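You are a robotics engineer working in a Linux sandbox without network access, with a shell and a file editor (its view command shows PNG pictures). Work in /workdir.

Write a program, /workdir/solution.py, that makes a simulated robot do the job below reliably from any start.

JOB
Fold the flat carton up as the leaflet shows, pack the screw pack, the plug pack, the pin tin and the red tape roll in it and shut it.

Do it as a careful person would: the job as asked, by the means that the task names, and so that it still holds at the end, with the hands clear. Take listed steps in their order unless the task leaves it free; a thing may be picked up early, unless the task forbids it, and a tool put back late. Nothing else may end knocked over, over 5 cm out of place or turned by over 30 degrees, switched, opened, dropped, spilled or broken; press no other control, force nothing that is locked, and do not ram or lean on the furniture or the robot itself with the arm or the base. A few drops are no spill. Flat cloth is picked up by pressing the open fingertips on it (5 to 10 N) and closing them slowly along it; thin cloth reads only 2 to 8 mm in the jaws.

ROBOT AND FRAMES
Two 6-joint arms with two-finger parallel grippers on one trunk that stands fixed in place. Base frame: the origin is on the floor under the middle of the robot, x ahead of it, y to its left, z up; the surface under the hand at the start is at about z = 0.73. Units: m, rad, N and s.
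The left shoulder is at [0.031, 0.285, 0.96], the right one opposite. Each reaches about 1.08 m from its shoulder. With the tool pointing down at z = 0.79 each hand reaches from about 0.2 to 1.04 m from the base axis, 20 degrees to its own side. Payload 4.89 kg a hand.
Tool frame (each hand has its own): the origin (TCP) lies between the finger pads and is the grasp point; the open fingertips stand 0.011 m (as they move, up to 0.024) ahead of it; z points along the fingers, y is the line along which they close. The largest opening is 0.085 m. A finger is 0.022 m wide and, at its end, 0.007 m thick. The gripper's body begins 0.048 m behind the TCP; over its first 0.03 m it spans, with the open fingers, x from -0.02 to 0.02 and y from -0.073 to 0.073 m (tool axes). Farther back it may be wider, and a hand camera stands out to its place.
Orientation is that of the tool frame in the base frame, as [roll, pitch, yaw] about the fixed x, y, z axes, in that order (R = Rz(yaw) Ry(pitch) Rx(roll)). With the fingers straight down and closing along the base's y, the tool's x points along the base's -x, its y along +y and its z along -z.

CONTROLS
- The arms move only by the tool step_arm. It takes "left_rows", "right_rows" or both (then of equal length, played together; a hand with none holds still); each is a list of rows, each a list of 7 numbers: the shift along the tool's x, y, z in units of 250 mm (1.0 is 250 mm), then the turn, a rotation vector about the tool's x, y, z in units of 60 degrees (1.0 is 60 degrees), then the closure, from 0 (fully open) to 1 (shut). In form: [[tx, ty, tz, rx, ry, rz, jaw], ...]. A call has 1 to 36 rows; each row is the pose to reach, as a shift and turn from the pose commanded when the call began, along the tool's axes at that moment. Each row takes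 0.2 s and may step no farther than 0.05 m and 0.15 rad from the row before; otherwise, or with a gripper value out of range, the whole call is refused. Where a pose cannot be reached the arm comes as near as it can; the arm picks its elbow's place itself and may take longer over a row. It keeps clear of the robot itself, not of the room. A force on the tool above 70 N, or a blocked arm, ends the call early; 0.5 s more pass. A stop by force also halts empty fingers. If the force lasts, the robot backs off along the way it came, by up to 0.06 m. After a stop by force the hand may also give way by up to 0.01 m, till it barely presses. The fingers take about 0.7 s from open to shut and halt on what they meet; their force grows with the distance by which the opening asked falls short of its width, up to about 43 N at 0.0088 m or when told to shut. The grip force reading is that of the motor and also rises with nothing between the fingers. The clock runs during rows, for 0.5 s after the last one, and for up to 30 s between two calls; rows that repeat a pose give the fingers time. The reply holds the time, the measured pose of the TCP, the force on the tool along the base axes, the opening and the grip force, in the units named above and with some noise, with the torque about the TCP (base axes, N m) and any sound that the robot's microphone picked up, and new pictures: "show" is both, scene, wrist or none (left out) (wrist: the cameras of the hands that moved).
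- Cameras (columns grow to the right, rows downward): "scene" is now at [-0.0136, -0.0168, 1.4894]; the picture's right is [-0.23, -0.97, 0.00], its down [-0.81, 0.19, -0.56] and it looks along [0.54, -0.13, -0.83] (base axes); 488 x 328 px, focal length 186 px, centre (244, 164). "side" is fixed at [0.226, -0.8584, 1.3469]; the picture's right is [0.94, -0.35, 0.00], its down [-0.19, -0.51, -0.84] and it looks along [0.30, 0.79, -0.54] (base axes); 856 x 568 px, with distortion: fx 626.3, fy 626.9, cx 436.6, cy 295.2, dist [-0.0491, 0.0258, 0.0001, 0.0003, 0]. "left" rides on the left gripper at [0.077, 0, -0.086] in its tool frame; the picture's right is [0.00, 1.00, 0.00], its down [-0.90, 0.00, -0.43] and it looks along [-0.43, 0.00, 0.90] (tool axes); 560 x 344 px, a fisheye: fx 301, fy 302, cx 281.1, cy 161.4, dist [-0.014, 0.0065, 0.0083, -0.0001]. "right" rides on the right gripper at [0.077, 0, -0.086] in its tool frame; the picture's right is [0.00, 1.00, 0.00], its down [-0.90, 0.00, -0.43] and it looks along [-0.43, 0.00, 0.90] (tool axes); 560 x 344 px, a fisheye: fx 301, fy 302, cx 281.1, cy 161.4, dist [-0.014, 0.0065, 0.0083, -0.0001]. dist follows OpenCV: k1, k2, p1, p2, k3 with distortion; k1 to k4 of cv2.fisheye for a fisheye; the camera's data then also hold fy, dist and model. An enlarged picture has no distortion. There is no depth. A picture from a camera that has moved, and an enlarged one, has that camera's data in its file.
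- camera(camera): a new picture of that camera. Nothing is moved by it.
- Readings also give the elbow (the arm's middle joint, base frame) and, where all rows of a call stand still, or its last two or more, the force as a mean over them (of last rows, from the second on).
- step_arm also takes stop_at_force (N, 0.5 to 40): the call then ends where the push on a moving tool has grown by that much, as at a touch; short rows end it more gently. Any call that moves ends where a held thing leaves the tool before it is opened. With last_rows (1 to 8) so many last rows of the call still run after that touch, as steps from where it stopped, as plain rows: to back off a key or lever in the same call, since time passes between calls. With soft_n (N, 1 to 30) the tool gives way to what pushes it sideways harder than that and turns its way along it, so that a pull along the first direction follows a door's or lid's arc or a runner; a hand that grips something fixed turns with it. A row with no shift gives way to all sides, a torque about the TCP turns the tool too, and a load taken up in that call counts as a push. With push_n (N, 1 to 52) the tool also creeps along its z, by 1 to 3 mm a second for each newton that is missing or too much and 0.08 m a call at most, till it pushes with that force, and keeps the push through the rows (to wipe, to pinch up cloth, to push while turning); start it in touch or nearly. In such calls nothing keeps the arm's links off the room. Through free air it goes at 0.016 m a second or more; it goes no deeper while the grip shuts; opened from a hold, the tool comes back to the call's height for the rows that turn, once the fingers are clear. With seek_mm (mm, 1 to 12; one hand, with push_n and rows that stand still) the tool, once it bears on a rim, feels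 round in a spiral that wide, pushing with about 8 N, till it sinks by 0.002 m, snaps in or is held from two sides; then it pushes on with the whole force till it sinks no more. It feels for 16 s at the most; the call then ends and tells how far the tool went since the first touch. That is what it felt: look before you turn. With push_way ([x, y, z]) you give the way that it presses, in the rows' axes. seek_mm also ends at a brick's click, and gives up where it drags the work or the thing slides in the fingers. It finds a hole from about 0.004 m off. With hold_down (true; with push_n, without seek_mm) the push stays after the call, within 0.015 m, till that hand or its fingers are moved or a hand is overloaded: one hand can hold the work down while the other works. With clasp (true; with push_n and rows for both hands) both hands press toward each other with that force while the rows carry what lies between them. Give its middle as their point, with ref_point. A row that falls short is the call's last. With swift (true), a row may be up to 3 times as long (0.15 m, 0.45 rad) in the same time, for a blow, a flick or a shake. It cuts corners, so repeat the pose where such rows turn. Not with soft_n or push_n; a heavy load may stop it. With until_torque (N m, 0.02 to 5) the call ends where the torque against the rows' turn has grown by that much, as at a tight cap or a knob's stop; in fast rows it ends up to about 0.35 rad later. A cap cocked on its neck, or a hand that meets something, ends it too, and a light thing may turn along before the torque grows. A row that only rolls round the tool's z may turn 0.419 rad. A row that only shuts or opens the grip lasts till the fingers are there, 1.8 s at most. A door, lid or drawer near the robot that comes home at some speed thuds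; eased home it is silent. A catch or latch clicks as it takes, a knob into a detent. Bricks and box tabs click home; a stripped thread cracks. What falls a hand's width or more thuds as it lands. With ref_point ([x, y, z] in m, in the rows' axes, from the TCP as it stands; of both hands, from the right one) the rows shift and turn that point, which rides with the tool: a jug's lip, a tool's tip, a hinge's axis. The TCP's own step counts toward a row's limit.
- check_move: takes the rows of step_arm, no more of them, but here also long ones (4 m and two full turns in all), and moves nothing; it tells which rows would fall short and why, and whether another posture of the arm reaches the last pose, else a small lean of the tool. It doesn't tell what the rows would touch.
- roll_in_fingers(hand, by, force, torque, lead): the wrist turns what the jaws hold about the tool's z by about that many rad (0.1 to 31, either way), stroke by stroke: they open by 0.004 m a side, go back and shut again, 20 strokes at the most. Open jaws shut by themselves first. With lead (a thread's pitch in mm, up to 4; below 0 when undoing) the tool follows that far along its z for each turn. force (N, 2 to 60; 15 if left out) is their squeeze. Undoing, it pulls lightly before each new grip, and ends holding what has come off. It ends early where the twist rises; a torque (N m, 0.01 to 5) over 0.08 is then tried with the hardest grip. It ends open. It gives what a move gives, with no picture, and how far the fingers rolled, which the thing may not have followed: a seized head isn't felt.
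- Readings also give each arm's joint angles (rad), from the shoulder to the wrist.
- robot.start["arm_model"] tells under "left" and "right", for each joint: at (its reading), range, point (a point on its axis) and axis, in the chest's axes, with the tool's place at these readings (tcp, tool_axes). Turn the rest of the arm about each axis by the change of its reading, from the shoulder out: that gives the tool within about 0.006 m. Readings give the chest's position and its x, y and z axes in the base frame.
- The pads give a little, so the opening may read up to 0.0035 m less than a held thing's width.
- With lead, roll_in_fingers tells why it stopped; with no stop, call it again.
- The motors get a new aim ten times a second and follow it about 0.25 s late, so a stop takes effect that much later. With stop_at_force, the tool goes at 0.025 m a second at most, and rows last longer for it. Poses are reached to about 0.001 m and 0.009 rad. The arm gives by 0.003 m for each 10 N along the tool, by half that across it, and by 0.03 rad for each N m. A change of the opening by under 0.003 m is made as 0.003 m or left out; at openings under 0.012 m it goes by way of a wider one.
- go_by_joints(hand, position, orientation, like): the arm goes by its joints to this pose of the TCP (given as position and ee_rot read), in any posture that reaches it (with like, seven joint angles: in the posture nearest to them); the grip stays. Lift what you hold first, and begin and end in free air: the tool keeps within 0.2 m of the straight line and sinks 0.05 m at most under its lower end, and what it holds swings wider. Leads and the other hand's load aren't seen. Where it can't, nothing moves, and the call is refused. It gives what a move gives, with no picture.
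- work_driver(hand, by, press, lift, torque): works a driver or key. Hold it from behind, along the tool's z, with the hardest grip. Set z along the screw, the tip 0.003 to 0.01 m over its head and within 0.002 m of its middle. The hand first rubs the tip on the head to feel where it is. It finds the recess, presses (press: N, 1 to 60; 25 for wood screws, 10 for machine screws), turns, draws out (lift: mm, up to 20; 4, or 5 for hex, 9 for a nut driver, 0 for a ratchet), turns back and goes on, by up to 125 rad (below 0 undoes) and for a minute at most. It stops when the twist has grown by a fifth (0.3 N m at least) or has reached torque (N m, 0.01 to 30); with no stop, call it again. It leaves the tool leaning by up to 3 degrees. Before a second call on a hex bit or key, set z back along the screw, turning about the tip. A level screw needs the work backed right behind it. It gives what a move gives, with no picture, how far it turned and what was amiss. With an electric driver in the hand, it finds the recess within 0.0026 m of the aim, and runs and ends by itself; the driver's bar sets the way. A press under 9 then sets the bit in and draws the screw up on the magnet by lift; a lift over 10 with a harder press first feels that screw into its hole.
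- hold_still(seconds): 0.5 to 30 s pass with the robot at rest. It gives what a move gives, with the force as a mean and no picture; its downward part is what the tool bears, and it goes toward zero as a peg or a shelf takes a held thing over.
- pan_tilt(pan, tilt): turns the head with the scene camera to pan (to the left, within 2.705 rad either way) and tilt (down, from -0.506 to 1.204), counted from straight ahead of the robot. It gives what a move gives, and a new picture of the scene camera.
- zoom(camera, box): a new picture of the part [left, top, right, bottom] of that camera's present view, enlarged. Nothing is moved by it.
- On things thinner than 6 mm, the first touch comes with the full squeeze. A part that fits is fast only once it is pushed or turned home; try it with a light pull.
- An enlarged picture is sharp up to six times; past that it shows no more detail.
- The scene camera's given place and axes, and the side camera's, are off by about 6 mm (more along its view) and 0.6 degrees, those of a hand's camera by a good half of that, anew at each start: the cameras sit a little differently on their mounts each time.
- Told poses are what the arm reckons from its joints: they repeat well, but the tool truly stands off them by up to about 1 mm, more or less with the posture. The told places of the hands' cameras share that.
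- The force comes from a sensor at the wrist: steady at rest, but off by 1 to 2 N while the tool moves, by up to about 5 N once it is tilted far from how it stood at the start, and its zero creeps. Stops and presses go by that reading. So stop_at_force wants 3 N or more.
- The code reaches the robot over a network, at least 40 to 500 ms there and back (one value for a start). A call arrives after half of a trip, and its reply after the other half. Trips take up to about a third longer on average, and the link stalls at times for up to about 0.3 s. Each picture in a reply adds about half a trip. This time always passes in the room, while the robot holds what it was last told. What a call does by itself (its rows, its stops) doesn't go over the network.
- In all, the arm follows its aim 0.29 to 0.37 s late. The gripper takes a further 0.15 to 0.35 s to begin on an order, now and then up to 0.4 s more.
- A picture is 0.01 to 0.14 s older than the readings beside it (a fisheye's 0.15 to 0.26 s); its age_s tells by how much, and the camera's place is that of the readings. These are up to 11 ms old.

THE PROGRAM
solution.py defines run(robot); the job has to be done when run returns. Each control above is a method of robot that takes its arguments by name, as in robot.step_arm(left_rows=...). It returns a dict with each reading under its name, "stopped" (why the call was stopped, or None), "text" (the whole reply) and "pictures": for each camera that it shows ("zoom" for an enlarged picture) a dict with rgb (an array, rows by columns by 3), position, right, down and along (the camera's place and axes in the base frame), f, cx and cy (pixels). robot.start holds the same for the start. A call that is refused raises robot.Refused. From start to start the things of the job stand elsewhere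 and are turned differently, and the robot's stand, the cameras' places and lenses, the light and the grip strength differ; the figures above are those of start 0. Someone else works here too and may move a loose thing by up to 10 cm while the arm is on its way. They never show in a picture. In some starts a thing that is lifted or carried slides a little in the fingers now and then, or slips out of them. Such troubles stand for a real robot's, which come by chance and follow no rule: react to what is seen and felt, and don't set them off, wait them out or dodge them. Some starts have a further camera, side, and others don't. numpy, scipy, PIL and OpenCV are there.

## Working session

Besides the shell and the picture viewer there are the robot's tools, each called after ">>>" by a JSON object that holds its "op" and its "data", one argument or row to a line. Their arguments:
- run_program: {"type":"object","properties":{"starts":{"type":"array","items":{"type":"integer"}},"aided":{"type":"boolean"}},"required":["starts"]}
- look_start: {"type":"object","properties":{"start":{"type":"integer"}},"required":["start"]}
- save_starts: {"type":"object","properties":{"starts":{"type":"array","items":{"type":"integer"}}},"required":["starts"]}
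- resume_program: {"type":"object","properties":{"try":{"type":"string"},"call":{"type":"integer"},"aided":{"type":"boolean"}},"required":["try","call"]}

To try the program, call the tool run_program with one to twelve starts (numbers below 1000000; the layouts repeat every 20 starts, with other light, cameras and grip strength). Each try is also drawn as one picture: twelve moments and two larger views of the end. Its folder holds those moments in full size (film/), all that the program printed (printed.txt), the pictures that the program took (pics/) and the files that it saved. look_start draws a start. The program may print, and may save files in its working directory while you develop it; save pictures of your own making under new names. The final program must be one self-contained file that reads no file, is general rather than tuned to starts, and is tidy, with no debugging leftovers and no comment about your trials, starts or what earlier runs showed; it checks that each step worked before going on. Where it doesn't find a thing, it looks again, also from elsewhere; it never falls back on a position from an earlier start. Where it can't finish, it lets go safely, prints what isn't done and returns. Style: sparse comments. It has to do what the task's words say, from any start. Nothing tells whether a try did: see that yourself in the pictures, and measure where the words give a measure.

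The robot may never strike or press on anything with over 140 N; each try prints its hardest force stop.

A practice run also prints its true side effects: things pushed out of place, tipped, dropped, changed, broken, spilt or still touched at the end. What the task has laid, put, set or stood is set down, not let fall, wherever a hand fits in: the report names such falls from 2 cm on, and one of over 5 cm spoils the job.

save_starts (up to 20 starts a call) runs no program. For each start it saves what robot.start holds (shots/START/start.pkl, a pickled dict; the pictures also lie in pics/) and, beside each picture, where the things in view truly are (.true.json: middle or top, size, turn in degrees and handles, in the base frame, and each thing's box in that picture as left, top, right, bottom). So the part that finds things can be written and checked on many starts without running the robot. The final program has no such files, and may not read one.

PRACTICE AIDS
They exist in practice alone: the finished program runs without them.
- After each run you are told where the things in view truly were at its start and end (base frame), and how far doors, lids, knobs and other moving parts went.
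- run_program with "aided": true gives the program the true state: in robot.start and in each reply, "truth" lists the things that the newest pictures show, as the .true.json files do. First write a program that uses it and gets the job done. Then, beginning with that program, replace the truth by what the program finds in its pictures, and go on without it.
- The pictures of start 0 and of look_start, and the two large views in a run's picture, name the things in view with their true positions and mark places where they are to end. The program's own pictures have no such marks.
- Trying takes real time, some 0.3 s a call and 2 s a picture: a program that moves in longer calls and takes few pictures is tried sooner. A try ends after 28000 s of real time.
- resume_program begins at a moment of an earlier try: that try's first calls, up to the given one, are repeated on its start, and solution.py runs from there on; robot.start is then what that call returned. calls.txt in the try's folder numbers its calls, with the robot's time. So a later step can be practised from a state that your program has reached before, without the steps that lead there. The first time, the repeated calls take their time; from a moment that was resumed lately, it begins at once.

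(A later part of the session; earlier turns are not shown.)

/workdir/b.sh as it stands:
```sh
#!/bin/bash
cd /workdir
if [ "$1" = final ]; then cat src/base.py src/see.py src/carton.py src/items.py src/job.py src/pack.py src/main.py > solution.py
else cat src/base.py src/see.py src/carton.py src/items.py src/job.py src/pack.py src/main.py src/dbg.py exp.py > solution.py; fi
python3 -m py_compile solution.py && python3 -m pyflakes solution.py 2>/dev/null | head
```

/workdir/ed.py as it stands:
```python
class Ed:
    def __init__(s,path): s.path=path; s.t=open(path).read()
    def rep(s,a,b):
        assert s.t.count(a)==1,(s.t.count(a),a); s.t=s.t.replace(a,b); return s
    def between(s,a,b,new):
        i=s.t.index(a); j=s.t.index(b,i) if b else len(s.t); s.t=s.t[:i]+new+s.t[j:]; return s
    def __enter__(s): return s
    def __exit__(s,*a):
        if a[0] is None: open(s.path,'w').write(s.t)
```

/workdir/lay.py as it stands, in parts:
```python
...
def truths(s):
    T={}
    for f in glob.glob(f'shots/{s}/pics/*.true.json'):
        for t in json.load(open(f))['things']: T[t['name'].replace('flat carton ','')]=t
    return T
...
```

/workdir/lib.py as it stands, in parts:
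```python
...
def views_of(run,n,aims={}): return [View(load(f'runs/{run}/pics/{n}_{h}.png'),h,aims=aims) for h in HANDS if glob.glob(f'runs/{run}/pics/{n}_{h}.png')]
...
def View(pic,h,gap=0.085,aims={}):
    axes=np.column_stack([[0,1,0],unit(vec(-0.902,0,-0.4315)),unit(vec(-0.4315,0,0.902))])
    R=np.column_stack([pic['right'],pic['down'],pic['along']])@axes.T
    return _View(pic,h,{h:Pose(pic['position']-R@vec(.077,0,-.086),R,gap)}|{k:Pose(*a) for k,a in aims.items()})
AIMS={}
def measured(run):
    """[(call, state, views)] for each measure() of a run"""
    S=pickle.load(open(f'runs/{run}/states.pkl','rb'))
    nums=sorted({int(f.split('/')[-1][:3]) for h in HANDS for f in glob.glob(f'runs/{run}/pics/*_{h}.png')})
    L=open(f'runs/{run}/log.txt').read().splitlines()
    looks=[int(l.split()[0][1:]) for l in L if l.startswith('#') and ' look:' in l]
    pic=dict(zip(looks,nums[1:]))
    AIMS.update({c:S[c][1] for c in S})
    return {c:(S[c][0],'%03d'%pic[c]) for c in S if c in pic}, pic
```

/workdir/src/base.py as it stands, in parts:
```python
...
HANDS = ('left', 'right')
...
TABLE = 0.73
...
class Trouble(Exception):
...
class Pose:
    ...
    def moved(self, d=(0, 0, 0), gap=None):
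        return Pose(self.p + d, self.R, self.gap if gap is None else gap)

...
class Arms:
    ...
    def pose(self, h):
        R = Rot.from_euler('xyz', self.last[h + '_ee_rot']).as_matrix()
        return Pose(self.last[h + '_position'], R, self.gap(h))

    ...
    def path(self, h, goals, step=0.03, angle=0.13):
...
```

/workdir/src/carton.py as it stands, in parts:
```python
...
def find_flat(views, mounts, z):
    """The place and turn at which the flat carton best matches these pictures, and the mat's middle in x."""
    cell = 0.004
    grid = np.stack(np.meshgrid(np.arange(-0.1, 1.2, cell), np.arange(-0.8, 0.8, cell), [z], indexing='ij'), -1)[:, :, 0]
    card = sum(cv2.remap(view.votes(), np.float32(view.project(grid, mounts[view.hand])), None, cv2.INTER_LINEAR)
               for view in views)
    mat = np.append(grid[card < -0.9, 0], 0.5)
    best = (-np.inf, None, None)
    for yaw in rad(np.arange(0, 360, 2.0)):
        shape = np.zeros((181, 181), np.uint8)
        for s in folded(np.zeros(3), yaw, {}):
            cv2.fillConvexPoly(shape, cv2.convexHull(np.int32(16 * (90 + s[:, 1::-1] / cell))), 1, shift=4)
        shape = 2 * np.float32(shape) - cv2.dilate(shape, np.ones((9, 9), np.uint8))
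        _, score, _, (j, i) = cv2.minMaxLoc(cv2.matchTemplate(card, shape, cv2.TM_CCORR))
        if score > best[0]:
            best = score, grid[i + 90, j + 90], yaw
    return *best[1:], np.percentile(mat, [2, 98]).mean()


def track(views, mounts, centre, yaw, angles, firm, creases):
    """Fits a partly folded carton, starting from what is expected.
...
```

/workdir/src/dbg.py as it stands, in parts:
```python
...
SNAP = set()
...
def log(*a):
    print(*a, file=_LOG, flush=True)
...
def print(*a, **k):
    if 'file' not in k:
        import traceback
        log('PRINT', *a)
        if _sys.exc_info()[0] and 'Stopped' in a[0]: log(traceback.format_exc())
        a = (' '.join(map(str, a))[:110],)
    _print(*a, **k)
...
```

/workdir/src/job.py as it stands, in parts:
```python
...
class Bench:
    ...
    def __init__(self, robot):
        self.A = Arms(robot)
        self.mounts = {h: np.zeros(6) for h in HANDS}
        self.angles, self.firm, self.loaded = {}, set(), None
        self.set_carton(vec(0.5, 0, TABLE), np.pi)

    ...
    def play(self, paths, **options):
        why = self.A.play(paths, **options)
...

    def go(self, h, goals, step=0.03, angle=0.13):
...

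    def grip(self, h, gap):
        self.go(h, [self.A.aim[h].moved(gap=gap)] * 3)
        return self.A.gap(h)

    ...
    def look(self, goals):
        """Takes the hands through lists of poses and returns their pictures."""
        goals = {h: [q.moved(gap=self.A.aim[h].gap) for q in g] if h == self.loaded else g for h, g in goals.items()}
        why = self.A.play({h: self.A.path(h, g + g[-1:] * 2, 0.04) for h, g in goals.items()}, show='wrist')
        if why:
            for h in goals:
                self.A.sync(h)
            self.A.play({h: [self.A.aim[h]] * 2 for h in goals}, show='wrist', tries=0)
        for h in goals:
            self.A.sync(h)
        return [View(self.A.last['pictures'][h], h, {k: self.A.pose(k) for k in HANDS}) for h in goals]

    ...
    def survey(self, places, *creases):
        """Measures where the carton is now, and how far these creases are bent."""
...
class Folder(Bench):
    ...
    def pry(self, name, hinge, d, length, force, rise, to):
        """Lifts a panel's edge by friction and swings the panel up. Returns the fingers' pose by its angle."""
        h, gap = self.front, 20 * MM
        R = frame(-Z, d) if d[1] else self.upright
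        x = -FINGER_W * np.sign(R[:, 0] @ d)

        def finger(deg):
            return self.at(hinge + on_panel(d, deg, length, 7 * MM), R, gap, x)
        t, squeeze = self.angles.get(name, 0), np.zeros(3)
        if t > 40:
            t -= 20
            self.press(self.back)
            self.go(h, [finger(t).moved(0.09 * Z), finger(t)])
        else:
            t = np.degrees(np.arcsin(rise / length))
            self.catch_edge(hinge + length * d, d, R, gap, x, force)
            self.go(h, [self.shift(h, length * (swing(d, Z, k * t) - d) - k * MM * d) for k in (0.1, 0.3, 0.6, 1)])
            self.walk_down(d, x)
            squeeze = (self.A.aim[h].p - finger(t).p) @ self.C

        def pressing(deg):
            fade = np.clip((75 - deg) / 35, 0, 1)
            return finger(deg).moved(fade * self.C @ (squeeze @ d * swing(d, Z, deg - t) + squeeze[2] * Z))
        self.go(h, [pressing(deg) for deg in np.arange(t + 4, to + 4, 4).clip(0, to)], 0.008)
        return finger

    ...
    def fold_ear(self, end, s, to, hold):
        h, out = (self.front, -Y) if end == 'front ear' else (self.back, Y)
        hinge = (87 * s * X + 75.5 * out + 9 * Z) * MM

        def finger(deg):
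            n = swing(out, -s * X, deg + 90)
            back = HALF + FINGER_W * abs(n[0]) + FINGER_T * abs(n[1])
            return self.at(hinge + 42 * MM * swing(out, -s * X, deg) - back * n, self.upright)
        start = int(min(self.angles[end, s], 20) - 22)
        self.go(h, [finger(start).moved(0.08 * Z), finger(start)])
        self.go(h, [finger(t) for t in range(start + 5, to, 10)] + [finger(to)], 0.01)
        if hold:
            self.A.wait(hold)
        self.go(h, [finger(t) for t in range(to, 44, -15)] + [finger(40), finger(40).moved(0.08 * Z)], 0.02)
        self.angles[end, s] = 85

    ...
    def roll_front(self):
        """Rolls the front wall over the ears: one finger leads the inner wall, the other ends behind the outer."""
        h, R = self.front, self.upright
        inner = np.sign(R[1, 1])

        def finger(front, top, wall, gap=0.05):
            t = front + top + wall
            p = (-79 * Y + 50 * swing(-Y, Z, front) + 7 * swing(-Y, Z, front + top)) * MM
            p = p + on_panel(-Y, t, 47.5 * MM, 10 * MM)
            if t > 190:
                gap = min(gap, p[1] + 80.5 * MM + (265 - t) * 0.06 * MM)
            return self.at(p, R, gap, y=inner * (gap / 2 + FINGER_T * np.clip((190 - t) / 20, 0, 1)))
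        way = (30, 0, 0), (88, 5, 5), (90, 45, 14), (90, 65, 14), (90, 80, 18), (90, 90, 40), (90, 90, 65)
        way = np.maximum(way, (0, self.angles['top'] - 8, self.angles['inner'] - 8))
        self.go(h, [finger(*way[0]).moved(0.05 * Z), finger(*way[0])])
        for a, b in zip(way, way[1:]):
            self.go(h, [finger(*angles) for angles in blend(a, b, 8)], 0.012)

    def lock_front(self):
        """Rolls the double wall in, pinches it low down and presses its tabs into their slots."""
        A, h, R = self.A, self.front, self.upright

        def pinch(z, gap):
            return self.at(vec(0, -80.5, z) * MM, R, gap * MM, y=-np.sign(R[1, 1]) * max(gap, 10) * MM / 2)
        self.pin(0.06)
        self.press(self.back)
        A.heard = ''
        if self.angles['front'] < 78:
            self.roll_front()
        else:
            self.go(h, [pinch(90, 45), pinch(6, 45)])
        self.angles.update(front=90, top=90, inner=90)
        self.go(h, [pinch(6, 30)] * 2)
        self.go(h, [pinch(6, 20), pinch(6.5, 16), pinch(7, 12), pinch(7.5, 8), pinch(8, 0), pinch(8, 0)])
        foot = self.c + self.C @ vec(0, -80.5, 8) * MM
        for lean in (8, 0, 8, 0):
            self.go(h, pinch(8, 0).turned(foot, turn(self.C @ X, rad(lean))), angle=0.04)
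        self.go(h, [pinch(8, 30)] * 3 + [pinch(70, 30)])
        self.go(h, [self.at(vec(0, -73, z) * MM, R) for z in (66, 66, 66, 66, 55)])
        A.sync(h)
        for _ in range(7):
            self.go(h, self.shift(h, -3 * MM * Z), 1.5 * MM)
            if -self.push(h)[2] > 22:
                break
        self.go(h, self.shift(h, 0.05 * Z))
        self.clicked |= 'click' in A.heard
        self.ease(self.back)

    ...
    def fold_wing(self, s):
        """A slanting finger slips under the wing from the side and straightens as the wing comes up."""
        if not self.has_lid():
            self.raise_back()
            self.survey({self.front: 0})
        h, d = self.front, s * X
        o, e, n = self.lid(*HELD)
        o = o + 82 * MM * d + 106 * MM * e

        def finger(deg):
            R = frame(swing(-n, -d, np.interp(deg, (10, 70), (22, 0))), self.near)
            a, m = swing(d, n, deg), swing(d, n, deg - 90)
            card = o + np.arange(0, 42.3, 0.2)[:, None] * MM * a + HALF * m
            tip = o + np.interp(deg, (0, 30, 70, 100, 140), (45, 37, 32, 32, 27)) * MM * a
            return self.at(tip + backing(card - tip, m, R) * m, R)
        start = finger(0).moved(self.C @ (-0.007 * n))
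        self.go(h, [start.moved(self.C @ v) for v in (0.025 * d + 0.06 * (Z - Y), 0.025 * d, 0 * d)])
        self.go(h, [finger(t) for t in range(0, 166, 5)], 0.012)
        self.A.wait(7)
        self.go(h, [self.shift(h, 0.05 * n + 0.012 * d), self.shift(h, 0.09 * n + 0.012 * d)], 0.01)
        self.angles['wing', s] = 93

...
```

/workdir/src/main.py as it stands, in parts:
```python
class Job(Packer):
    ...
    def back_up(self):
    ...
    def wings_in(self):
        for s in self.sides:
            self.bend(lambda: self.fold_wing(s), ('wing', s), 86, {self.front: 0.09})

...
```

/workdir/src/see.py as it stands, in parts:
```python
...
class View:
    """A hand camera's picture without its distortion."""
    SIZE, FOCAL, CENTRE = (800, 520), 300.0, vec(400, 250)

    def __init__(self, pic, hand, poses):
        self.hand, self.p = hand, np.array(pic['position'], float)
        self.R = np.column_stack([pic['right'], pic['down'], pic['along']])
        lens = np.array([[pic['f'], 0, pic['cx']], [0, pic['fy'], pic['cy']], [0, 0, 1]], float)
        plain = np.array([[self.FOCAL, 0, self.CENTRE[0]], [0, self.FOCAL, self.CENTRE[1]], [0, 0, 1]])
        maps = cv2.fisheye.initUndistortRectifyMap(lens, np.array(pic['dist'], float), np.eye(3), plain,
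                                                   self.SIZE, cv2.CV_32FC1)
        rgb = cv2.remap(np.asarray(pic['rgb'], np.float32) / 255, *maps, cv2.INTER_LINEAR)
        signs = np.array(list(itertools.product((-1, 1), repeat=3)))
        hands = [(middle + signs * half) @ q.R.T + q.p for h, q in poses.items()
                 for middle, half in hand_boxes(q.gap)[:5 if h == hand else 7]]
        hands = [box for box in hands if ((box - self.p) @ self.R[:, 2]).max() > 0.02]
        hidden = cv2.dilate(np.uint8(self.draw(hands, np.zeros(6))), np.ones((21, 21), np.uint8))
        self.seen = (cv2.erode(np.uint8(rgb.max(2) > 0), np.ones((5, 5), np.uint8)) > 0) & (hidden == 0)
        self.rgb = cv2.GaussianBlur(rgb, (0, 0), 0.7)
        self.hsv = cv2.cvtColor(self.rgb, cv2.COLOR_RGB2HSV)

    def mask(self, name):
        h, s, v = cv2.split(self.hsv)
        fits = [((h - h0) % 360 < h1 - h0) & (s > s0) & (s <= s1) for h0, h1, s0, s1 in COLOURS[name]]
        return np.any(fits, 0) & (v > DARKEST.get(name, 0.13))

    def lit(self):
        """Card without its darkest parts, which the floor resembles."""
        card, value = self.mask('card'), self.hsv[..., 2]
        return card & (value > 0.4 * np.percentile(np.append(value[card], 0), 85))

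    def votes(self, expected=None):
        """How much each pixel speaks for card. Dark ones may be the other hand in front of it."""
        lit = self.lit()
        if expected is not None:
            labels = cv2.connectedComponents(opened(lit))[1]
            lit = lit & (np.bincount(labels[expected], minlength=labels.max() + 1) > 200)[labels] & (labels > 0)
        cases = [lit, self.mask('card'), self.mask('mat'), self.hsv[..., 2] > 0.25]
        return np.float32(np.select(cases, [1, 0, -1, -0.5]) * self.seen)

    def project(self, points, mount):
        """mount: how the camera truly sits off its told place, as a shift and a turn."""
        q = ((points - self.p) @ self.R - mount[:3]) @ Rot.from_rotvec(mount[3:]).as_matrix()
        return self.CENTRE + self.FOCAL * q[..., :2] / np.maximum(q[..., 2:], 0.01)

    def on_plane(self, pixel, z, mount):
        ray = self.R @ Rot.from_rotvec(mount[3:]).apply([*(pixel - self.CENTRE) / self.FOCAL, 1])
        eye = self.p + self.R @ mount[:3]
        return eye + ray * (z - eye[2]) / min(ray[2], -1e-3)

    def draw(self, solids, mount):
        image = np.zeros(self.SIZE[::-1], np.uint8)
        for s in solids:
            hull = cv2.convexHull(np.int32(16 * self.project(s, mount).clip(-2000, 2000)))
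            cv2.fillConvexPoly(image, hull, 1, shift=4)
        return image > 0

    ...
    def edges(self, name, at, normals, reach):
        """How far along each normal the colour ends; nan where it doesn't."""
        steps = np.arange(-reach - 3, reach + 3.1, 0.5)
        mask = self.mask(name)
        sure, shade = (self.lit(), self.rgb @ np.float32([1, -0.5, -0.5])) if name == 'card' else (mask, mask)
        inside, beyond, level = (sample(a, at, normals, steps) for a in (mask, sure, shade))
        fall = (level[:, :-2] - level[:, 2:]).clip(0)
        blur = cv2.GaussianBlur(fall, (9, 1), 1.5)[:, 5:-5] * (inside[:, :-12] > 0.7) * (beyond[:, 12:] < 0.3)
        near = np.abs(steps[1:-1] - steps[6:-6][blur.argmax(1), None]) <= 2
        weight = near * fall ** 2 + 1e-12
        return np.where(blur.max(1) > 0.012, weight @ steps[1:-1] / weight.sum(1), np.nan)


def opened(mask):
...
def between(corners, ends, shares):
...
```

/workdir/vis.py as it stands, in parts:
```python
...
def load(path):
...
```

View /workdir/pics/m.png

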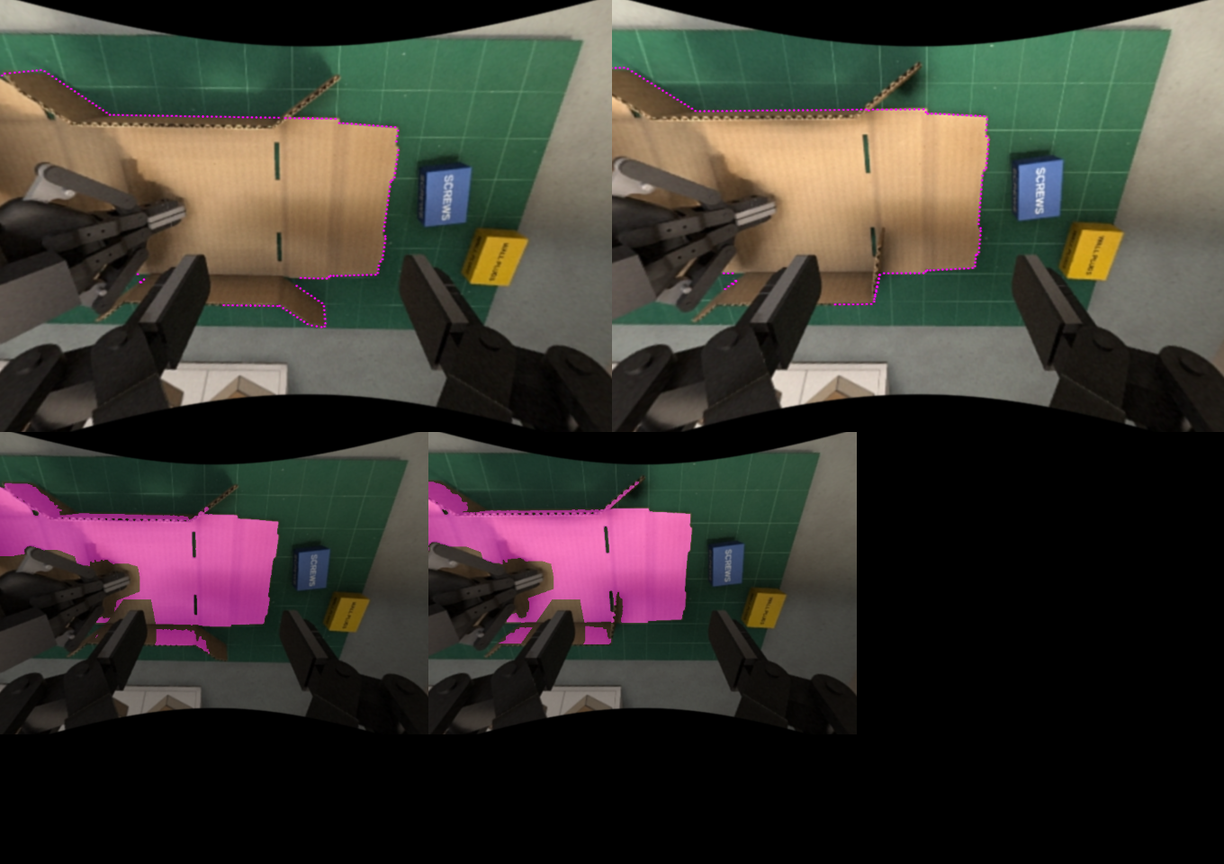

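```bash
cd /workdir && python3 - <<'E'
from ed import Ed
with Ed('src/see.py') as e:
    e.between("        lit = self.lit()\n","    def project(",'''        lit, shaded = self.lit(), 0
        if expected is not None:
            labels = cv2.connectedComponents(opened(self.mask('card')))[1]
            touching = (np.bincount(labels[expected], minlength=labels.max() + 1) > 200)[labels] & (labels > 0)
            near = cv2.dilate(np.uint8(expected), np.ones((31, 31), np.uint8)) > 0
            lit, shaded = lit & (touching | near), 0.7 * near
        cases = [lit, self.mask('card'), self.mask('mat'), self.hsv[..., 2] > 0.25]
        return np.float32(np.select(cases, [1, shaded, -0.6, -0.4]) * self.seen)

''')
with Ed('src/carton.py') as e:
    e.rep("grid[card < -0.9, 0]","grid[card < -0.55, 0]")
    e.rep("131, 5)","131, 3)")
E
cat > t11.py <<'E'
"""crease scans offline: run call crease..., from several priors"""
from lib import *
import sys,re
def tn(k): return (''.join(w[0] for w in k[0].split()) + '+-'[k[1] < 0]) if isinstance(k,tuple) else k[:2]
for run in sys.argv[1:]:
    M,pic=measured(run); L=open(f'runs/{run}/log.txt').read().splitlines(); T={}
    for l in L:
        if l.startswith('#'): last=int(l.split()[0][1:])
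        if 'SURVEY' in l: T[last]={k:int(v) for k,v in re.findall(r'(\S+)=(-?\d+)(?= |$)',l.split('||')[1])}
    out=[]; prev={}
    for c in sorted(M)[:16]:
        st,n=M[c]; true={k:T[c].get(tn(k),0) for k in st['angles']}
        ch=[k for k in true if k not in st['firm'] and abs(true[k]-prev.get(k,0))>25 and k not in('top','inner')]
        vs=views_of(run,n,AIMS[c])
        if ch:
            r=[]
            for wrong in (0,1):
                pri=dict(true)|{k:(true[k]+3 if not wrong else {'s':0,'f':85 if true[k]<20 else -38,'b':85 if true[k]<20 else -38,'w':0}[tn(k)[0]]) for k in ch}
                cc,yaw,ang,sh=track(vs,st['mounts'],st['c'],st['yaw'],pri,st['firm'],ch); r.append(ang)
            out+=[f"{tn(k)}:{true[k]}>{r[0][k]:.0f}/{r[1][k]:.0f}" for k in ch]
        prev=true
    print(run,' '.join(out))
E
python3 t11.py 049_start7 049_start8 049_start10 049_start19 044_start9 043_start4
python3 - <<'E'
from lib import *
run='049_start8'; M,pic=measured(run); st=M[max(M)][0]; print(st['mat_x'])
L=open(f'runs/{run}/log.txt').read().splitlines()
print('\n'.join(l[:120] for l in L[178:196]))
E
```

```text
049_start7 s-:93>93/-8 fe-:-38>-38/41 be-:-38>-37/81 s+:92>93/91 fe+:-36>-36/84 be+:-36>-36/-36 fe-:81>84/75 fe+:80>84/3 fr:42>42/42 fr:89>90/90 be-:94>96/-60 be+:94>96/2 ba:37>36/36 w-:93>95/23
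049_start8 s-:93>93/93 fe-:-37>-36/-36 be-:-37>-36/84 s+:94>90/91 fe+:-39>-36/84 be+:-39>-37/-38 fe-:81>84/75 fe+:82>84/3 fr:42>43/43 fr:89>90/90 be-:94>96/31 be+:94>96/2 ba:34>32/32 w-:92>95/26
049_start10 s-:93>93/-9 fe-:-37>-37/40 be-:-37>-36/75 s+:94>93/87 fe+:-39>-39/84 be+:-39>-39/-37 fe-:81>84/77 fe+:81>84/-1 fr:43>43/43 fr:90>90/90 be-:94>96/-60 be+:95>99/2 ba:40>39/39 w-:97>87/24 w+:96>100/84 fl:56>5/5
049_start19 s+:93>94/-7 fe+:-38>-37/40 be+:-38>-36/84 s-:94>94/90 fe-:-40>-40/84 be-:-40>-41/-39 fe+:83>87/75 fe-:82>84/3 fr:43>43/43 fr:90>90/90 be+:96>99/31 be-:94>96/1 ba:32>30/30 w+:92>95/23 w-:91>93/84
044_start9 s-:93>93/-9 fe-:-38>-38/40 be-:-38>-36/81 s+:93>94/91 fe+:-39>-38/84 be+:-39>-40/-39 fe-:81>84/78 fe+:82>84/2 fr:43>43/43 fr:90>90/90 be-:95>99/32 be+:94>96/1 ba:41>40/39 w-:96>98/19 w+:97>123/87 fl:57>21/21
043_start4 s-:94>94/94 fe-:-40>-39/-39 be-:-40>-39/84 s+:94>94/91 fe+:-39>-39/84 be+:-39>-39/-38 fe-:83>87/76 fe+:83>87/3 fr:43>43/43 fr:90>90/89 be-:94>96/30 be+:95>99/2 w-:97>99/72 ba:40>41/40 w+:98>103/36 fl:58>25/25
0.5160000000000006
#170 t=474 look:563<look_over:579 | F tip=[28.0, -100.0, 159.3] F=[0, 0, -1] gap=84.8 | B tip=[30.0, 280.0, 158.7] F=[0,
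   SURVEY moved=(-0.3,0.0,0.1) share=0.92 w+=129 w-=95 be+=85 be-=86 ba=31 li=6 fl=55 || true-est=(0.1,0.5,-0.3) fr=89 t
#171 t=479 look:563<look_out:573 | F tip=[65.2, -157.7, 307.4] F=[1, 1, 0] gap=84.8 | B tip=[91.9, 180.3, 307.8] F=[1, 1
#172 t=482 look:563<look_out:573 | F tip=[-104.6, -274.4, 305.6] F=[0, 1, -1] gap=84.8 | B tip=[-57.6, 322.4, 306.0] F=[
#173 t=486 look:563<look_out:573 | F tip=[150.9, -334.3, 307.6] F=[0, 1, -1] gap=84.8 | B tip=[204.5, 344.2, 307.3] F=[1
#174 t=490 look:563<look_out:573 | F tip=[-113.5, -124.6, 308.6] F=[0, 1, 0] gap=84.8 | B tip=[-89.0, 174.2, 306.3] F=[0
#175 t=493 look:563<look_out:573 | F tip=[-17.4, -461.6, 306.2] F=[0, 1, 0] gap=84.8 | B tip=[56.1, 494.5, 306.4] F=[1, 
#176 t=497 look:563<look_out:573 | F tip=[65.4, -157.5, 305.5] F=[0, 1, 0] gap=84.8 | B tip=[91.5, 181.1, 307.1] F=[1, 0
#177 t=500 look:563<look_out:573 | F tip=[-104.5, -275.2, 306.6] F=[0, 1, 0] gap=84.8 | B tip=[-56.7, 323.4, 307.3] F=[1
#178 t=504 look:563<look_out:573 | F tip=[150.9, -334.8, 306.7] F=[1, 1, 0] gap=84.8 | B tip=[204.4, 341.8, 305.8] F=[1,
#179 t=508 look:563<look_out:573 | F tip=[-112.8, -123.0, 307.7] F=[0, 1, 0] gap=84.8 | B tip=[-89.2, 175.4, 307.4] F=[0
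#180 t=512 look:563<look_out:573 | F tip=[-19.3, -461.7, 307.5] F=[1, 0, 0] gap=84.8 | B tip=[56.1, 494.7, 306.9] F=[1, 
#181 t=515 look:563<look_out:573 | F tip=[65.0, -158.0, 307.0] F=[0, 1, 0] gap=84.8 | B tip=[92.6, 180.1, 307.2] F=[1, 1
#182 t=519 look:563<look_out:573 | F tip=[-105.1, -274.7, 306.3] F=[0, 1, -1] gap=84.8 | B tip=[-57.8, 323.4, 306.5] F=[
#183 t=522 look:563<look_out:573 | F tip=[151.3, -334.7, 307.2] F=[1, 1, -1] gap=84.8 | B tip=[204.6, 342.0, 306.3] F=[1
#184 t=526 look:563<look_out:573 | F tip=[-113.1, -124.2, 306.7] F=[0, 2, 0] gap=84.8 | B tip=[-89.5, 175.6, 308.1] F=[1
#185 t=530 look:563<look_out:573 | F tip=[-18.3, -461.3, 306.2] F=[0, 1, -1] gap=84.8 | B tip=[55.0, 495.5, 306.8] F=[1,
PRINT Trying again: the screw pack was not found
```

```bash
cd /workdir && python3 - <<'E'
from ed import Ed
with Ed('src/see.py') as e:
    e.rep('''    """A hand camera's picture without its distortion."""''','''    """A hand camera's picture without its distortion. Nearer to the robot than brink, it may show the floor."""''')
    e.rep("def __init__(self, pic, hand, poses):","def __init__(self, pic, hand, poses, brink):")
    e.rep("cv2.COLOR_RGB2HSV)\n","""cv2.COLOR_RGB2HSV)
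        card, value = self.mask('card'), self.hsv[..., 2]
        ground = self.on_plane(np.indices(self.SIZE).T, TABLE, np.zeros(6))
        floor = (ground[..., 0] < brink) & (value < 0.4 * np.percentile(np.append(value[card], 0), 85))
        self.card = card & ~floor
""")
    e.between("    def lit(self):","    def project(",'''    def votes(self, expected):
        """How much each pixel speaks for card. Patches away from the expected one don't count."""
        labels = cv2.connectedComponents(opened(self.card))[1]
        stray = (np.bincount(labels[expected], minlength=labels.max() + 1) < 100)[labels] & (labels > 0)
        cases = [self.card & ~stray, self.mask('card'), self.mask('mat'), self.hsv[..., 2] > 0.25]
        return np.float32(np.select(cases, [1, 0, -0.6, -0.4]) * self.seen)

''')
    e.between("        ray = self.R @ Rot","    def draw(",'''        ray = np.insert((pixel - self.CENTRE) / self.FOCAL, 2, 1, -1) @ (self.R @ Rot.from_rotvec(mount[3:]).as_matrix()).T
        eye = self.p + self.R @ mount[:3]
        return eye + ray * (z - eye[2]) / np.minimum(ray[..., 2:], -1e-3)

''')
    e.rep("(self.lit(), self.rgb","(self.card, self.rgb")
with Ed('src/carton.py') as e:
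    e.between("    card = sum(cv2.remap","    best = (-np.inf",'''
    def from_above(images):
        return sum(cv2.remap(np.float32(image), np.float32(view.project(grid, mounts[view.hand])), None, cv2.INTER_LINEAR)
                   for view, image in zip(views, images))
    card = from_above(view.votes(view.seen) for view in views)
    mat = cv2.erode(from_above(view.mask('mat') & view.seen for view in views), np.ones((3, 3), np.uint8))
''')
    e.rep("np.percentile(mat, [2, 98]).mean()","np.percentile(np.append(grid[mat > 0.9, 0], 0.5), [3, 97]).mean()")
with Ed('src/job.py') as e:
    e.rep("{k: self.A.pose(k) for k in HANDS}) for h in goals]","poses, self.mat_x - 0.14) for h in goals]")
    e.rep("        return [View(","        poses = {h: self.A.pose(h) for h in HANDS}\n        return [View(")
    e.rep("self.angles, self.firm, self.loaded = {}, set(), None","self.angles, self.firm, self.loaded, self.mat_x = {}, set(), None, np.inf")
with Ed('lib.py') as e:
    e.rep("for k,a in aims.items()})","for k,a in aims.items()},BRINK[0])")
    e.rep("AIMS={}","AIMS={}; BRINK=[np.inf]")
    e.rep("    AIMS.update(","    T=json.load(open(f'shots/{int(run.split(\"start\")[1])%20}/pics/000_scene.true.json')); BRINK[0]=[t for t in T if t['name'].endswith('board')][0]['centre'][0]-0.14\n    AIMS.update(")
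E
python3 t11.py 049_start7 049_start8 049_start10 049_start19 044_start9 043_start4
python3 - <<'E'
from lib import *
for run in ('049_start7','049_start8','049_start10','049_start19','044_start9','043_start4','042_start1','042_start2'):
    M,pic=measured(run); b=BRINK[0]+0.14; BRINK[0]=np.inf
    c,yaw,mx=find_flat(views_of(run,'%03d'%pic[1]),{h:np.zeros(6) for h in HANDS},0.743); print(run,np.round(c-M[min(M)][0]['c'],3),round(mx-b,3))
E
```

```text
Traceback (most recent call last):
  File "/workdir/t11.py", line 6, in <module>
    M,pic=measured(run); L=open(f'runs/{run}/log.txt').read().splitlines(); T={}
          ~~~~~~~~^^^^^
  File "/workdir/lib.py", line 35, in measured
    T=json.load(open(f'shots/{int(run.split("start")[1])%20}/pics/000_scene.true.json')); BRINK[0]=[t for t in T if t['name'].endswith('board')][0]['centre'][0]-0.14
                                                                                                                    ~^^^^^^^^
TypeError: string indices must be integers, not 'str'
Traceback (most recent call last):
  File "<stdin>", line 3, in <module>
  File "/workdir/lib.py", line 35, in measured
    T=json.load(open(f'shots/{int(run.split("start")[1])%20}/pics/000_scene.true.json')); BRINK[0]=[t for t in T if t['name'].endswith('board')][0]['centre'][0]-0.14
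                                                                                                                    ~^^^^^^^^
TypeError: string indices must be integers, not 'str'
```

```bash
cd /workdir && cat lay.py | head -12; python3 - <<'E'
from ed import Ed
with Ed('lib.py') as e:
    e.between("    T=json.load(open(f'shots","    AIMS.update(","""    BRINK[0]=[t for k,t in truths(int(run.split('start')[1])%20).items() if k.endswith('board')][0]['centre'][0]-0.14\n""")
E
python3 t11.py 049_start7 049_start8 049_start10 049_start19 044_start9 043_start4
python3 - <<'E'
from lib import *
for run in ('049_start7','049_start8','049_start10','049_start19','044_start9','043_start4','042_start1','042_start2'):
    M,pic=measured(run); b=BRINK[0]+0.14; BRINK[0]=np.inf
    c,yaw,mx=find_flat(views_of(run,'%03d'%pic[1]),{h:np.zeros(6) for h in HANDS},0.743); print(run,np.round(c-M[min(M)][0]['c'],3),round(mx-b,3))
E
```

```text
import json,glob,numpy as np,cv2
def truths(s):
    T={}
    for f in glob.glob(f'shots/{s}/pics/*.true.json'):
        for t in json.load(open(f))['things']: T[t['name'].replace('flat carton ','')]=t
    return T
half=[(0,-183.5),(81.2,-183.5),(84,-136),(87.6,-129),(87.6,-79),(90,-75),(90,-135),(124,-135),(134.6,-114),(134.6,-75),(136.8,-76),(136.8,77),(134.6,114),(124,135),(90,135),(87.6,130),(82,137),(100,145),(124.2,182),(124.2,256),(82,271),(77.5,278),(66,320),(0,320)]
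out=np.array(half+[(-u,v) for u,v in half[::-1]])/1000
if __name__=='__main__':
  W=np.full((5*260,4*400,3),255,np.uint8)
  for s in range(20):
    T=truths(s); ox,oy=(s%4)*400,(s//4)*260Traceback (most recent call last):
  File "/workdir/t11.py", line 6, in <module>
    M,pic=measured(run); L=open(f'runs/{run}/log.txt').read().splitlines(); T={}
          ~~~~~~~~^^^^^
  File "/workdir/lib.py", line 35, in measured
    BRINK[0]=[t for k,t in truths(int(run.split('start')[1])%20).items() if k.endswith('board')][0]['centre'][0]-0.14
             ~~~~~~~~~~~~~~~~~~~~~~~~~~~~~~~~~~~~~~~~~~~~~~~~~~~~~~~~~~~~~~~~~~~~~~~~~~~~~~~~~~~^^^
IndexError: list index out of range
Traceback (most recent call last):
  File "<stdin>", line 3, in <module>
  File "/workdir/lib.py", line 35, in measured
    BRINK[0]=[t for k,t in truths(int(run.split('start')[1])%20).items() if k.endswith('board')][0]['centre'][0]-0.14
             ~~~~~~~~~~~~~~~~~~~~~~~~~~~~~~~~~~~~~~~~~~~~~~~~~~~~~~~~~~~~~~~~~~~~~~~~~~~~~~~~~~~^^^
IndexError: list index out of range
```

```bash
cd /workdir && python3 - <<'E'
from ed import Ed
with Ed('lib.py') as e:
    e.between("    BRINK[0]=[t for","    AIMS.update(","""    BRINK[0]=truths(int(run.split('start')[1])%20)['leaflet']['centre'][0]-0.28-0.14\n""")
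E
python3 t11.py 049_start7 049_start8 049_start10 049_start19 044_start9 043_start4
python3 - <<'E'
from lib import *
for run in ('049_start7','049_start8','049_start10','049_start19','044_start9','043_start4','042_start1','042_start2'):
    M,pic=measured(run); b=BRINK[0]+0.14; BRINK[0]=np.inf
    c,yaw,mx=find_flat(views_of(run,'%03d'%pic[1]),{h:np.zeros(6) for h in HANDS},0.743); print(run,np.round(c-M[min(M)][0]['c'],3),round(mx,3),round(mx-b,3))
E
```

```text
Traceback (most recent call last):
  File "/workdir/t11.py", line 6, in <module>
    M,pic=measured(run); L=open(f'runs/{run}/log.txt').read().splitlines(); T={}
          ~~~~~~~~^^^^^
  File "/workdir/lib.py", line 35, in measured
    BRINK[0]=truths(int(run.split('start')[1])%20)['leaflet']['centre'][0]-0.28-0.14
             ~~~~~~~~~~~~~~~~~~~~~~~~~~~~~~~~~~~~~^^^^^^^^^^^
KeyError: 'leaflet'
Traceback (most recent call last):
  File "<stdin>", line 3, in <module>
  File "/workdir/lib.py", line 35, in measured
    BRINK[0]=truths(int(run.split('start')[1])%20)['leaflet']['centre'][0]-0.28-0.14
             ~~~~~~~~~~~~~~~~~~~~~~~~~~~~~~~~~~~~~^^^^^^^^^^^
KeyError: 'leaflet'
```

```bash
cd /workdir && python3 - <<'E'
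from lay import truths
import json
for s in range(20):
    T=truths(s); print(s,[(k,T[k]['centre'],T[k]['yaw']) for k in T if 'leaf' in k or 'board' in k], T['flat carton']['centre'][:2])
E
```

```text
0 [('leaflet', [0.75, -0.027, 0.863], -88.0)] [0.435, -0.019]
1 [('board', [0.63, -0.088, 0.736], -90.0)] [0.537, 0.037]
2 [('leaflet', [0.783, 0.046, 0.863], -90.0)] [0.423, -0.034]
3 [] [0.614, 0.056]
4 [('board', [0.498, -0.096, 0.736], -93.0)] [0.442, -0.046]
5 [] [0.599, 0.039]
6 [] [0.598, 0.053]
7 [] [0.588, 0.037]
8 [('board', [0.657, -0.009, 0.736], -87.0)] [0.622, 0.014]
9 [('board', [0.577, 0.026, 0.736], -91.0)] [0.581, 0.096]
10 [] [0.573, 0.092]
11 [('leaflet', [0.813, 0.097, 0.863], -89.0)] [0.488, -0.123]
12 [] [0.615, 0.068]
13 [('leaflet', [0.764, -0.077, 0.863], -90.0)] [0.457, 0.064]
14 [] [0.505, 0.095]
15 [] [0.597, 0.134]
16 [('board', [0.504, 0.024, 0.736], -87.0)] [0.521, 0.135]
17 [] [0.609, 0.119]
18 [('board', [0.516, -0.038, 0.736], -89.0), ('leaflet', [0.81, -0.034, 0.863], -88.0)] [0.504, 0.033]
19 [] [0.486, -0.125]
```

```bash
cd /workdir && python3 - <<'E'
from ed import Ed
with Ed('lib.py') as e:
    e.between("    BRINK[0]=truths","    AIMS.update(","""    BRINK[0]=np.inf; BRINK[0]=find_flat(views_of(run,'%03d'%pic[1]),{h:np.zeros(6) for h in HANDS},0.743)[2]-0.14 if 1 in pic else S[min(S)][0]['mat_x']-0.14\n""")
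E
python3 t11.py 049_start7 049_start8 049_start10 049_start19 044_start9 043_start4
python3 - <<'E'
from lib import *
for run in ('049_start7','049_start8','049_start10','049_start19','044_start9','043_start4','042_start1','042_start2'):
    M,pic=measured(run); b=BRINK[0]+0.14; BRINK[0]=np.inf
    c,yaw,mx=find_flat(views_of(run,'%03d'%pic[1]),{h:np.zeros(6) for h in HANDS},0.743); print(run,np.round(c-M[min(M)][0]['c'],3),round(mx,3))
E
```

```text
049_start7 s-:93>93/-8 fe-:-38>-38/41 be-:-38>-37/78 s+:92>93/91 fe+:-36>-36/84 be+:-36>-36/-36 fe-:81>84/75 fe+:80>84/3 fr:42>42/42 fr:89>90/90 be-:94>96/-60 be+:94>96/2 ba:37>36/36 w-:93>94/23
049_start8 s-:93>93/93 fe-:-37>-36/-36 be-:-37>-36/84 s+:94>90/91 fe+:-39>-36/84 be+:-39>-37/-38 fe-:81>84/75 fe+:82>84/3 fr:42>43/43 fr:89>90/90 be-:94>96/31 be+:94>96/2 ba:34>32/32 w-:92>95/26
049_start10 s-:93>93/-9 fe-:-37>-37/40 be-:-37>-36/75 s+:94>93/87 fe+:-39>-39/84 be+:-39>-39/-37 fe-:81>84/77 fe+:81>84/-1 fr:43>43/43 fr:90>90/90 be-:94>96/-60 be+:95>99/2 ba:40>39/39 w-:97>87/24 w+:96>100/84 fl:56>5/5
049_start19 s+:93>94/-7 fe+:-38>-37/40 be+:-38>-36/84 s-:94>94/90 fe-:-40>-40/84 be-:-40>-41/-39 fe+:83>87/75 fe-:82>84/3 fr:43>43/43 fr:90>90/90 be+:96>99/31 be-:94>96/1 ba:32>30/30 w+:92>95/23 w-:91>93/84
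044_start9 s-:93>93/-10 fe-:-38>-38/40 be-:-38>-36/81 s+:93>94/91 fe+:-39>-38/84 be+:-39>-40/-39 fe-:81>84/78 fe+:82>84/2 fr:43>43/43 fr:90>90/90 be-:95>99/32 be+:94>96/1 ba:41>40/39 w-:96>98/19 w+:97>123/87 fl:57>21/21
043_start4 s-:94>94/94 fe-:-40>-39/-39 be-:-40>-39/84 s+:94>94/92 fe+:-39>-39/84 be+:-39>-39/-39 fe-:83>87/76 fe+:83>87/3 fr:43>43/43 fr:90>89/89 be-:94>96/30 be+:95>99/2 w-:97>99/72 ba:40>40/40 w+:98>103/87 fl:58>25/25
049_start7 [ 0.     0.003 -0.   ] 0.594
049_start8 [-0.002 -0.003 -0.   ] 0.622
049_start10 [-0.001 -0.    -0.   ] 0.578
049_start19 [-0.002  0.002 -0.   ] 0.54
044_start9 [-0.001  0.    -0.   ] 0.576
043_start4 [-0.006  0.002 -0.   ] 0.502
042_start1 [-0.006 -0.001 -0.   ] 0.616
042_start2 [ 0.004 -0.003  0.   ] 0.452
```

```bash
cd /workdir && python3 - <<'E'
from ed import Ed
with Ed('src/carton.py') as e:
    e.rep("np.percentile(np.append(grid[mat > 0.9, 0], 0.5), [3, 97]).mean()","np.percentile(np.append(grid[mat > 0.9, 0], 0.4), 4) + 0.147")
with Ed('src/job.py') as e:
    e.rep("        start = int(min(self.angles[end, s], 20) - 22)\n        self.go(h, [finger(start).moved(0.08 * Z), finger(start)])\n",
          "        start = int(min(self.angles[end, s], -38) - 22)\n        self.descend(h, finger(start), 0.08 * Z)\n")
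    e.rep("    def grip(self, h, gap):",'''    def descend(self, h, goal, above):
        """Comes down to goal, where nothing should be in the way."""
        self.go(h, [goal.moved(above), goal.moved(0.65 * above)])
        if self.A.play({h: self.A.path(h, goal, 0.005)}, stop_at_force=7):
            raise Trouble('the hand met something on its way down')

    def grip(self, h, gap):''')
    e.rep("            self.go(h, [finger(t).moved(0.09 * Z), finger(t)])\n","            self.descend(h, finger(t), 0.09 * Z)\n")
    e.rep("        self.go(h, [finger(*way[0]).moved(0.05 * Z), finger(*way[0])])\n","        self.descend(h, finger(*way[0]), 0.05 * Z)\n")
    e.rep("            self.go(h, [pinch(90, 45), pinch(6, 45)])\n","            self.descend(h, pinch(6, 45), 0.09 * Z)\n")
with Ed('src/main.py') as e:
    e.rep("('wing', s), 86,","('wing', s), 84,")
E
python3 - <<'E'
from lib import *
for run in ('049_start7','049_start8','049_start10','049_start19','044_start9','043_start4','042_start1','042_start2'):
    M,pic=measured(run); print(run,round(BRINK[0]+0.14,3))
E
echo true .599 .657 .583 .541 .577 .498 .63 '.49?'; bash b.sh
```

```text
049_start7 0.591
049_start8 0.643
049_start10 0.579
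049_start19 0.543
044_start9 0.575
043_start4 0.503
042_start1 0.635
042_start2 0.455
true .599 .657 .583 .541 .577 .498 .63 .49?
```

```bash
cd /workdir && python3 - <<'E'
from ed import Ed
with Ed('src/job.py') as e:
    e.rep("for t in range(0, 166, 5)], 0.012)","for t in range(0, 171, 5)], 0.012)")
E
grep -nE "SURVEY|take_lid|raise_back" runs/049_start19/log.txt | sed -n 10,24p | cut -c1-170; ls runs/049_start19/pics | grep 000; grep -B1 "be+=.*be-=" runs/049_start19/log.txt | grep "^#" | cut -c1-12 | tr '\n' ' '
```

```text
126:   SURVEY moved=(-0.5,0.3,0.3) share=0.95 be+=85 be-=-39 || true-est=(0.0,-0.2,0.2) fr=90 to=95 in=86 s+=91 fe+=90 be+=96 s-=91 fe-=90 be-=-40
131:   SURVEY moved=(-0.2,0.3,0.0) share=0.96 be-=85 be+=85 || true-est=(0.1,0.5,0.2) fr=90 to=95 in=86 s+=91 fe+=90 be+=96 s-=91 fe-=90 be-=94
132:#127 t=355 take_lid:853<raise_back:866 | B tip=[0.0, 332.9, 216.4] F=[1, 1, 0] gap=72.0
133:#128 t=357 take_lid:854<raise_back:866 | F tip=[-0.3, -85.6, 19.8] F=[0, 0, -1] gap=9.5
134:#129 t=359 take_lid:855<raise_back:866 | B tip=[0.2, 265.8, 143.8] F=[1, 0, -1] gap=72.0
135:#130 t=362 take_lid:857<raise_back:866 | F tip=[-0.1, -76.1, 20.3] F=[0, 1, 0] gap=9.5 | B tip=[0.3, 231.3, 151.9] F=[1, -1, 0] gap=30.5
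136:#131 t=364 take_lid:859<raise_back:866 | B tip=[0.0, 205.6, 126.9] F=[2, -1, -1] gap=23.5
137:#132 t=366 take_lid:860<raise_back:866 | B tip=[-0.1, 207.2, 126.3] F=[2, -3, -1] gap=3.9
138:#133 t=369 raise_back:867<attempt:1145 | B tip=[-0.6, 80.4, 180.8] F=[0, -4, -4] gap=3.9
139:#135 t=376 raise_back:869<attempt:1145 | B tip=[0.3, 209.8, 126.0] F=[2, -4, -4] gap=3.1 oF=[0, 4, -1]
141:#137 t=380 let_go_front:826<raise_back:871 | F tip=[-0.3, -76.7, 100.6] F=[0, 0, 0] gap=30.5
143:   SURVEY moved=(-0.8,-6.2,-0.2) share=0.96 be-=85 be+=86 ba=33 li=7 || true-est=(-0.8,1.5,-0.6) tilt1 fr=89 to=93 in=86 ba=32 li=14 s+=91 fe+=90 be+=96 s-=91 fe-=90 
148:   SURVEY moved=(0.2,-0.6,-0.0) share=0.84 w+=81 be-=85 be+=85 ba=32 li=9 || true-est=(-2.0,2.1,-0.6) tilt1 fr=89 to=93 in=86 ba=33 li=13 s+=91 fe+=90 be+=96 w+=92 s-
153:   SURVEY moved=(0.2,0.1,-0.0) share=0.84 w+=82 be-=85 be+=85 ba=31 li=10 || true-est=(-2.2,2.0,-0.5) tilt1 fr=89 to=93 in=86 ba=33 li=13 s+=91 fe+=90 be+=96 w+=93 s-
158:   SURVEY moved=(0.1,0.1,-0.0) share=0.84 w+=88 be-=85 be+=84 ba=31 li=13 || true-est=(-1.3,2.0,-0.5) tilt1 fr=89 to=93 in=86 ba=33 li=13 s+=91 fe+=90 be+=96 w+=93 s-
000_left.json
000_left.png
000_right.json
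000_right.png
000_scene.json
000_scene.png
000_side.json
000_side.png
#52 t=146 lo #58 t=164 lo #64 t=183 lo #69 t=196 lo #87 t=240 lo #111 t=292 l #113 t=300 l #121 t=330 l #126 t=352 l #138 t=383 l #143 t=410 l #148 t=436 l #153 t=463 l #158 t=489 l #170 t=522 l #180 t=558 l #181 t=562 l #182 t=566 l #198 t=625 l #213 t=686 l #227 t=737 l #241 t=783 l #242 t=790 l #262 t=848 l #263 t=853 p 
```

```bash
cd /workdir && python3 res.py 049_start19 126 <<'E'
SNAP.update({'take_lid','raise_back','fold_wing'})
J.back_up()
J.fold_wing(far); J.survey({F:0.09},('wing',far))
J.fold_wing(near); J.survey({F:0.09},('wing',near))
E
bash b.sh
```

```text
t 352 pic 159
['125 349.2 s step_arm\n', '126 351.6 s step_arm\n', '127 354.9 s step_arm\n']
```

>>> {"op": "resume_program", "data": {
  "try": "049_start19",
  "call": 126,
  "aided": true
}}

```text
start 19: the program ran to its end; ended at 444 s after 36 calls; force stops 0; side effects: flat box lid is still touched; flat box flap is still touched; picture: runs/050_start19/film.png
truly, at the start (base frame, m): flat carton middle [0.486, -0.125, 0.743], turned -3.0 degrees; screw pack middle [0.498, 0.26, 0.752], turned -108.0 degrees; flat carton inside top [0.486, -0.124, 0.745], turned -3.0 degrees; plug pack middle [0.59, 0.36, 0.752], turned 68.0 degrees; pin tin middle [0.624, -0.333, 0.751], turned 38.0 degrees; red tape roll middle [0.513, -0.385, 0.751], turned -146.0 degrees; flat carton inner wall middle [0.476, -0.286, 0.743], turned to 0.0 degrees (shut 90.0, open 0.0); flat carton wall top middle [0.478, -0.258, 0.743], turned to -0.0 degrees (shut 90.0, open 0.0); flat carton front wall middle [0.48, -0.229, 0.743], turned to -0.0 degrees (shut 90.0, open 0.0); flat carton right front ear middle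 [0.591, -0.236, 0.743], turned to -0.0 degrees (shut 90.0, open 0.0); flat carton left front ear middle [0.368, -0.224, 0.743], turned to -0.0 degrees (shut 90.0, open 0.0); flat carton lid flap middle [0.502, 0.172, 0.743], turned to 0.0 degrees (shut 90.0, open 0.0); flat carton right side middle [0.597, -0.132, 0.743], turned to -0.0 degrees (shut 90.0, open 0.0); flat carton lid middle [0.497, 0.078, 0.743], turned to 0.0 degrees (shut 90.0, open 0.0); flat carton right lid wing middle [0.598, 0.075, 0.743], turned to 0.0 degrees (shut 90.0, open 0.0); flat carton left side middle [0.374, -0.119, 0.743], turned to -0.0 degrees (shut 90.0, open 0.0)
truly, at the end (base frame, m): flat carton middle [0.485, -0.123, 0.743], turned -4.0 degrees; screw pack middle [0.498, 0.26, 0.752], turned -108.0 degrees; flat carton inside top [0.486, -0.122, 0.745], turned -4.0 degrees; plug pack middle [0.59, 0.36, 0.752], turned 68.0 degrees; pin tin middle [0.624, -0.333, 0.751], turned 38.0 degrees; red tape roll middle [0.491, -0.305, 0.751], turned -142.0 degrees; flat carton lid flap middle [0.5, 0.112, 0.896], turned to 0.8 degrees (shut 90.0, open 0.0); flat carton lid middle [0.496, 0.045, 0.829], turned to 3.8 degrees (shut 90.0, open 0.0); flat carton left lid wing middle [0.417, 0.039, 0.845], turned to 99.6 degrees (shut 90.0, open 0.0); flat carton right lid wing middle [0.574, 0.029, 0.845], turned to 99.4 degrees (shut 90.0, open 0.0); flat carton left back ear middle [0.432, -0.046, 0.768], turned to 93.6 degrees (shut 90.0, open 0.0); flat carton back wall middle [0.491, -0.026, 0.76], turned to 41.3 degrees (shut 90.0, open 0.0); flat carton right back ear middle [0.548, -0.054, 0.768], turned to 95.7 degrees (shut 90.0, open 0.0); flat carton left side middle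 [0.399, -0.118, 0.769], turned to 90.5 degrees (shut 90.0, open 0.0); flat carton board middle [0.541, -0.036, 0.736], turned -89.0 degrees; flat carton right side middle [0.571, -0.129, 0.769], turned to 91.0 degrees (shut 90.0, open 0.0)
truly, parts that move: flat carton inner wall turns from 90 (shut) to 0 (open) degrees: 0 at the start, 0 to 108.9 on the way, 86.3 at the end; flat carton wall top turns from 90 (shut) to 0 (open) degrees: -0 at the start, -0 to 98.4 on the way, 92.8 at the end; flat carton front wall turns from 90 (shut) to 0 (open) degrees: -0 at the start, -0.1 to 90.7 on the way, 89.4 at the end; flat carton right front ear turns from 90 (shut) to 0 (open) degrees: -0 at the start, -68.9 to 159 on the way, 89.6 at the end; flat carton left front ear turns from 90 (shut) to 0 (open) degrees: -0 at the start, -72.9 to 156.8 on the way, 89.6 at the end; flat carton lid flap turns from 90 (shut) to 0 (open) degrees: 0 at the start, -1.5 to 2.4 on the way, 0.8 at the end; flat carton right side turns from 90 (shut) to 0 (open) degrees: -0 at the start, -0 to 157.9 on the way, 91 at the end; flat carton lid turns from 90 (shut) to 0 (open) degrees: 0 at the start, -1 to 12.6 on the way, 3.8 at the end
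```

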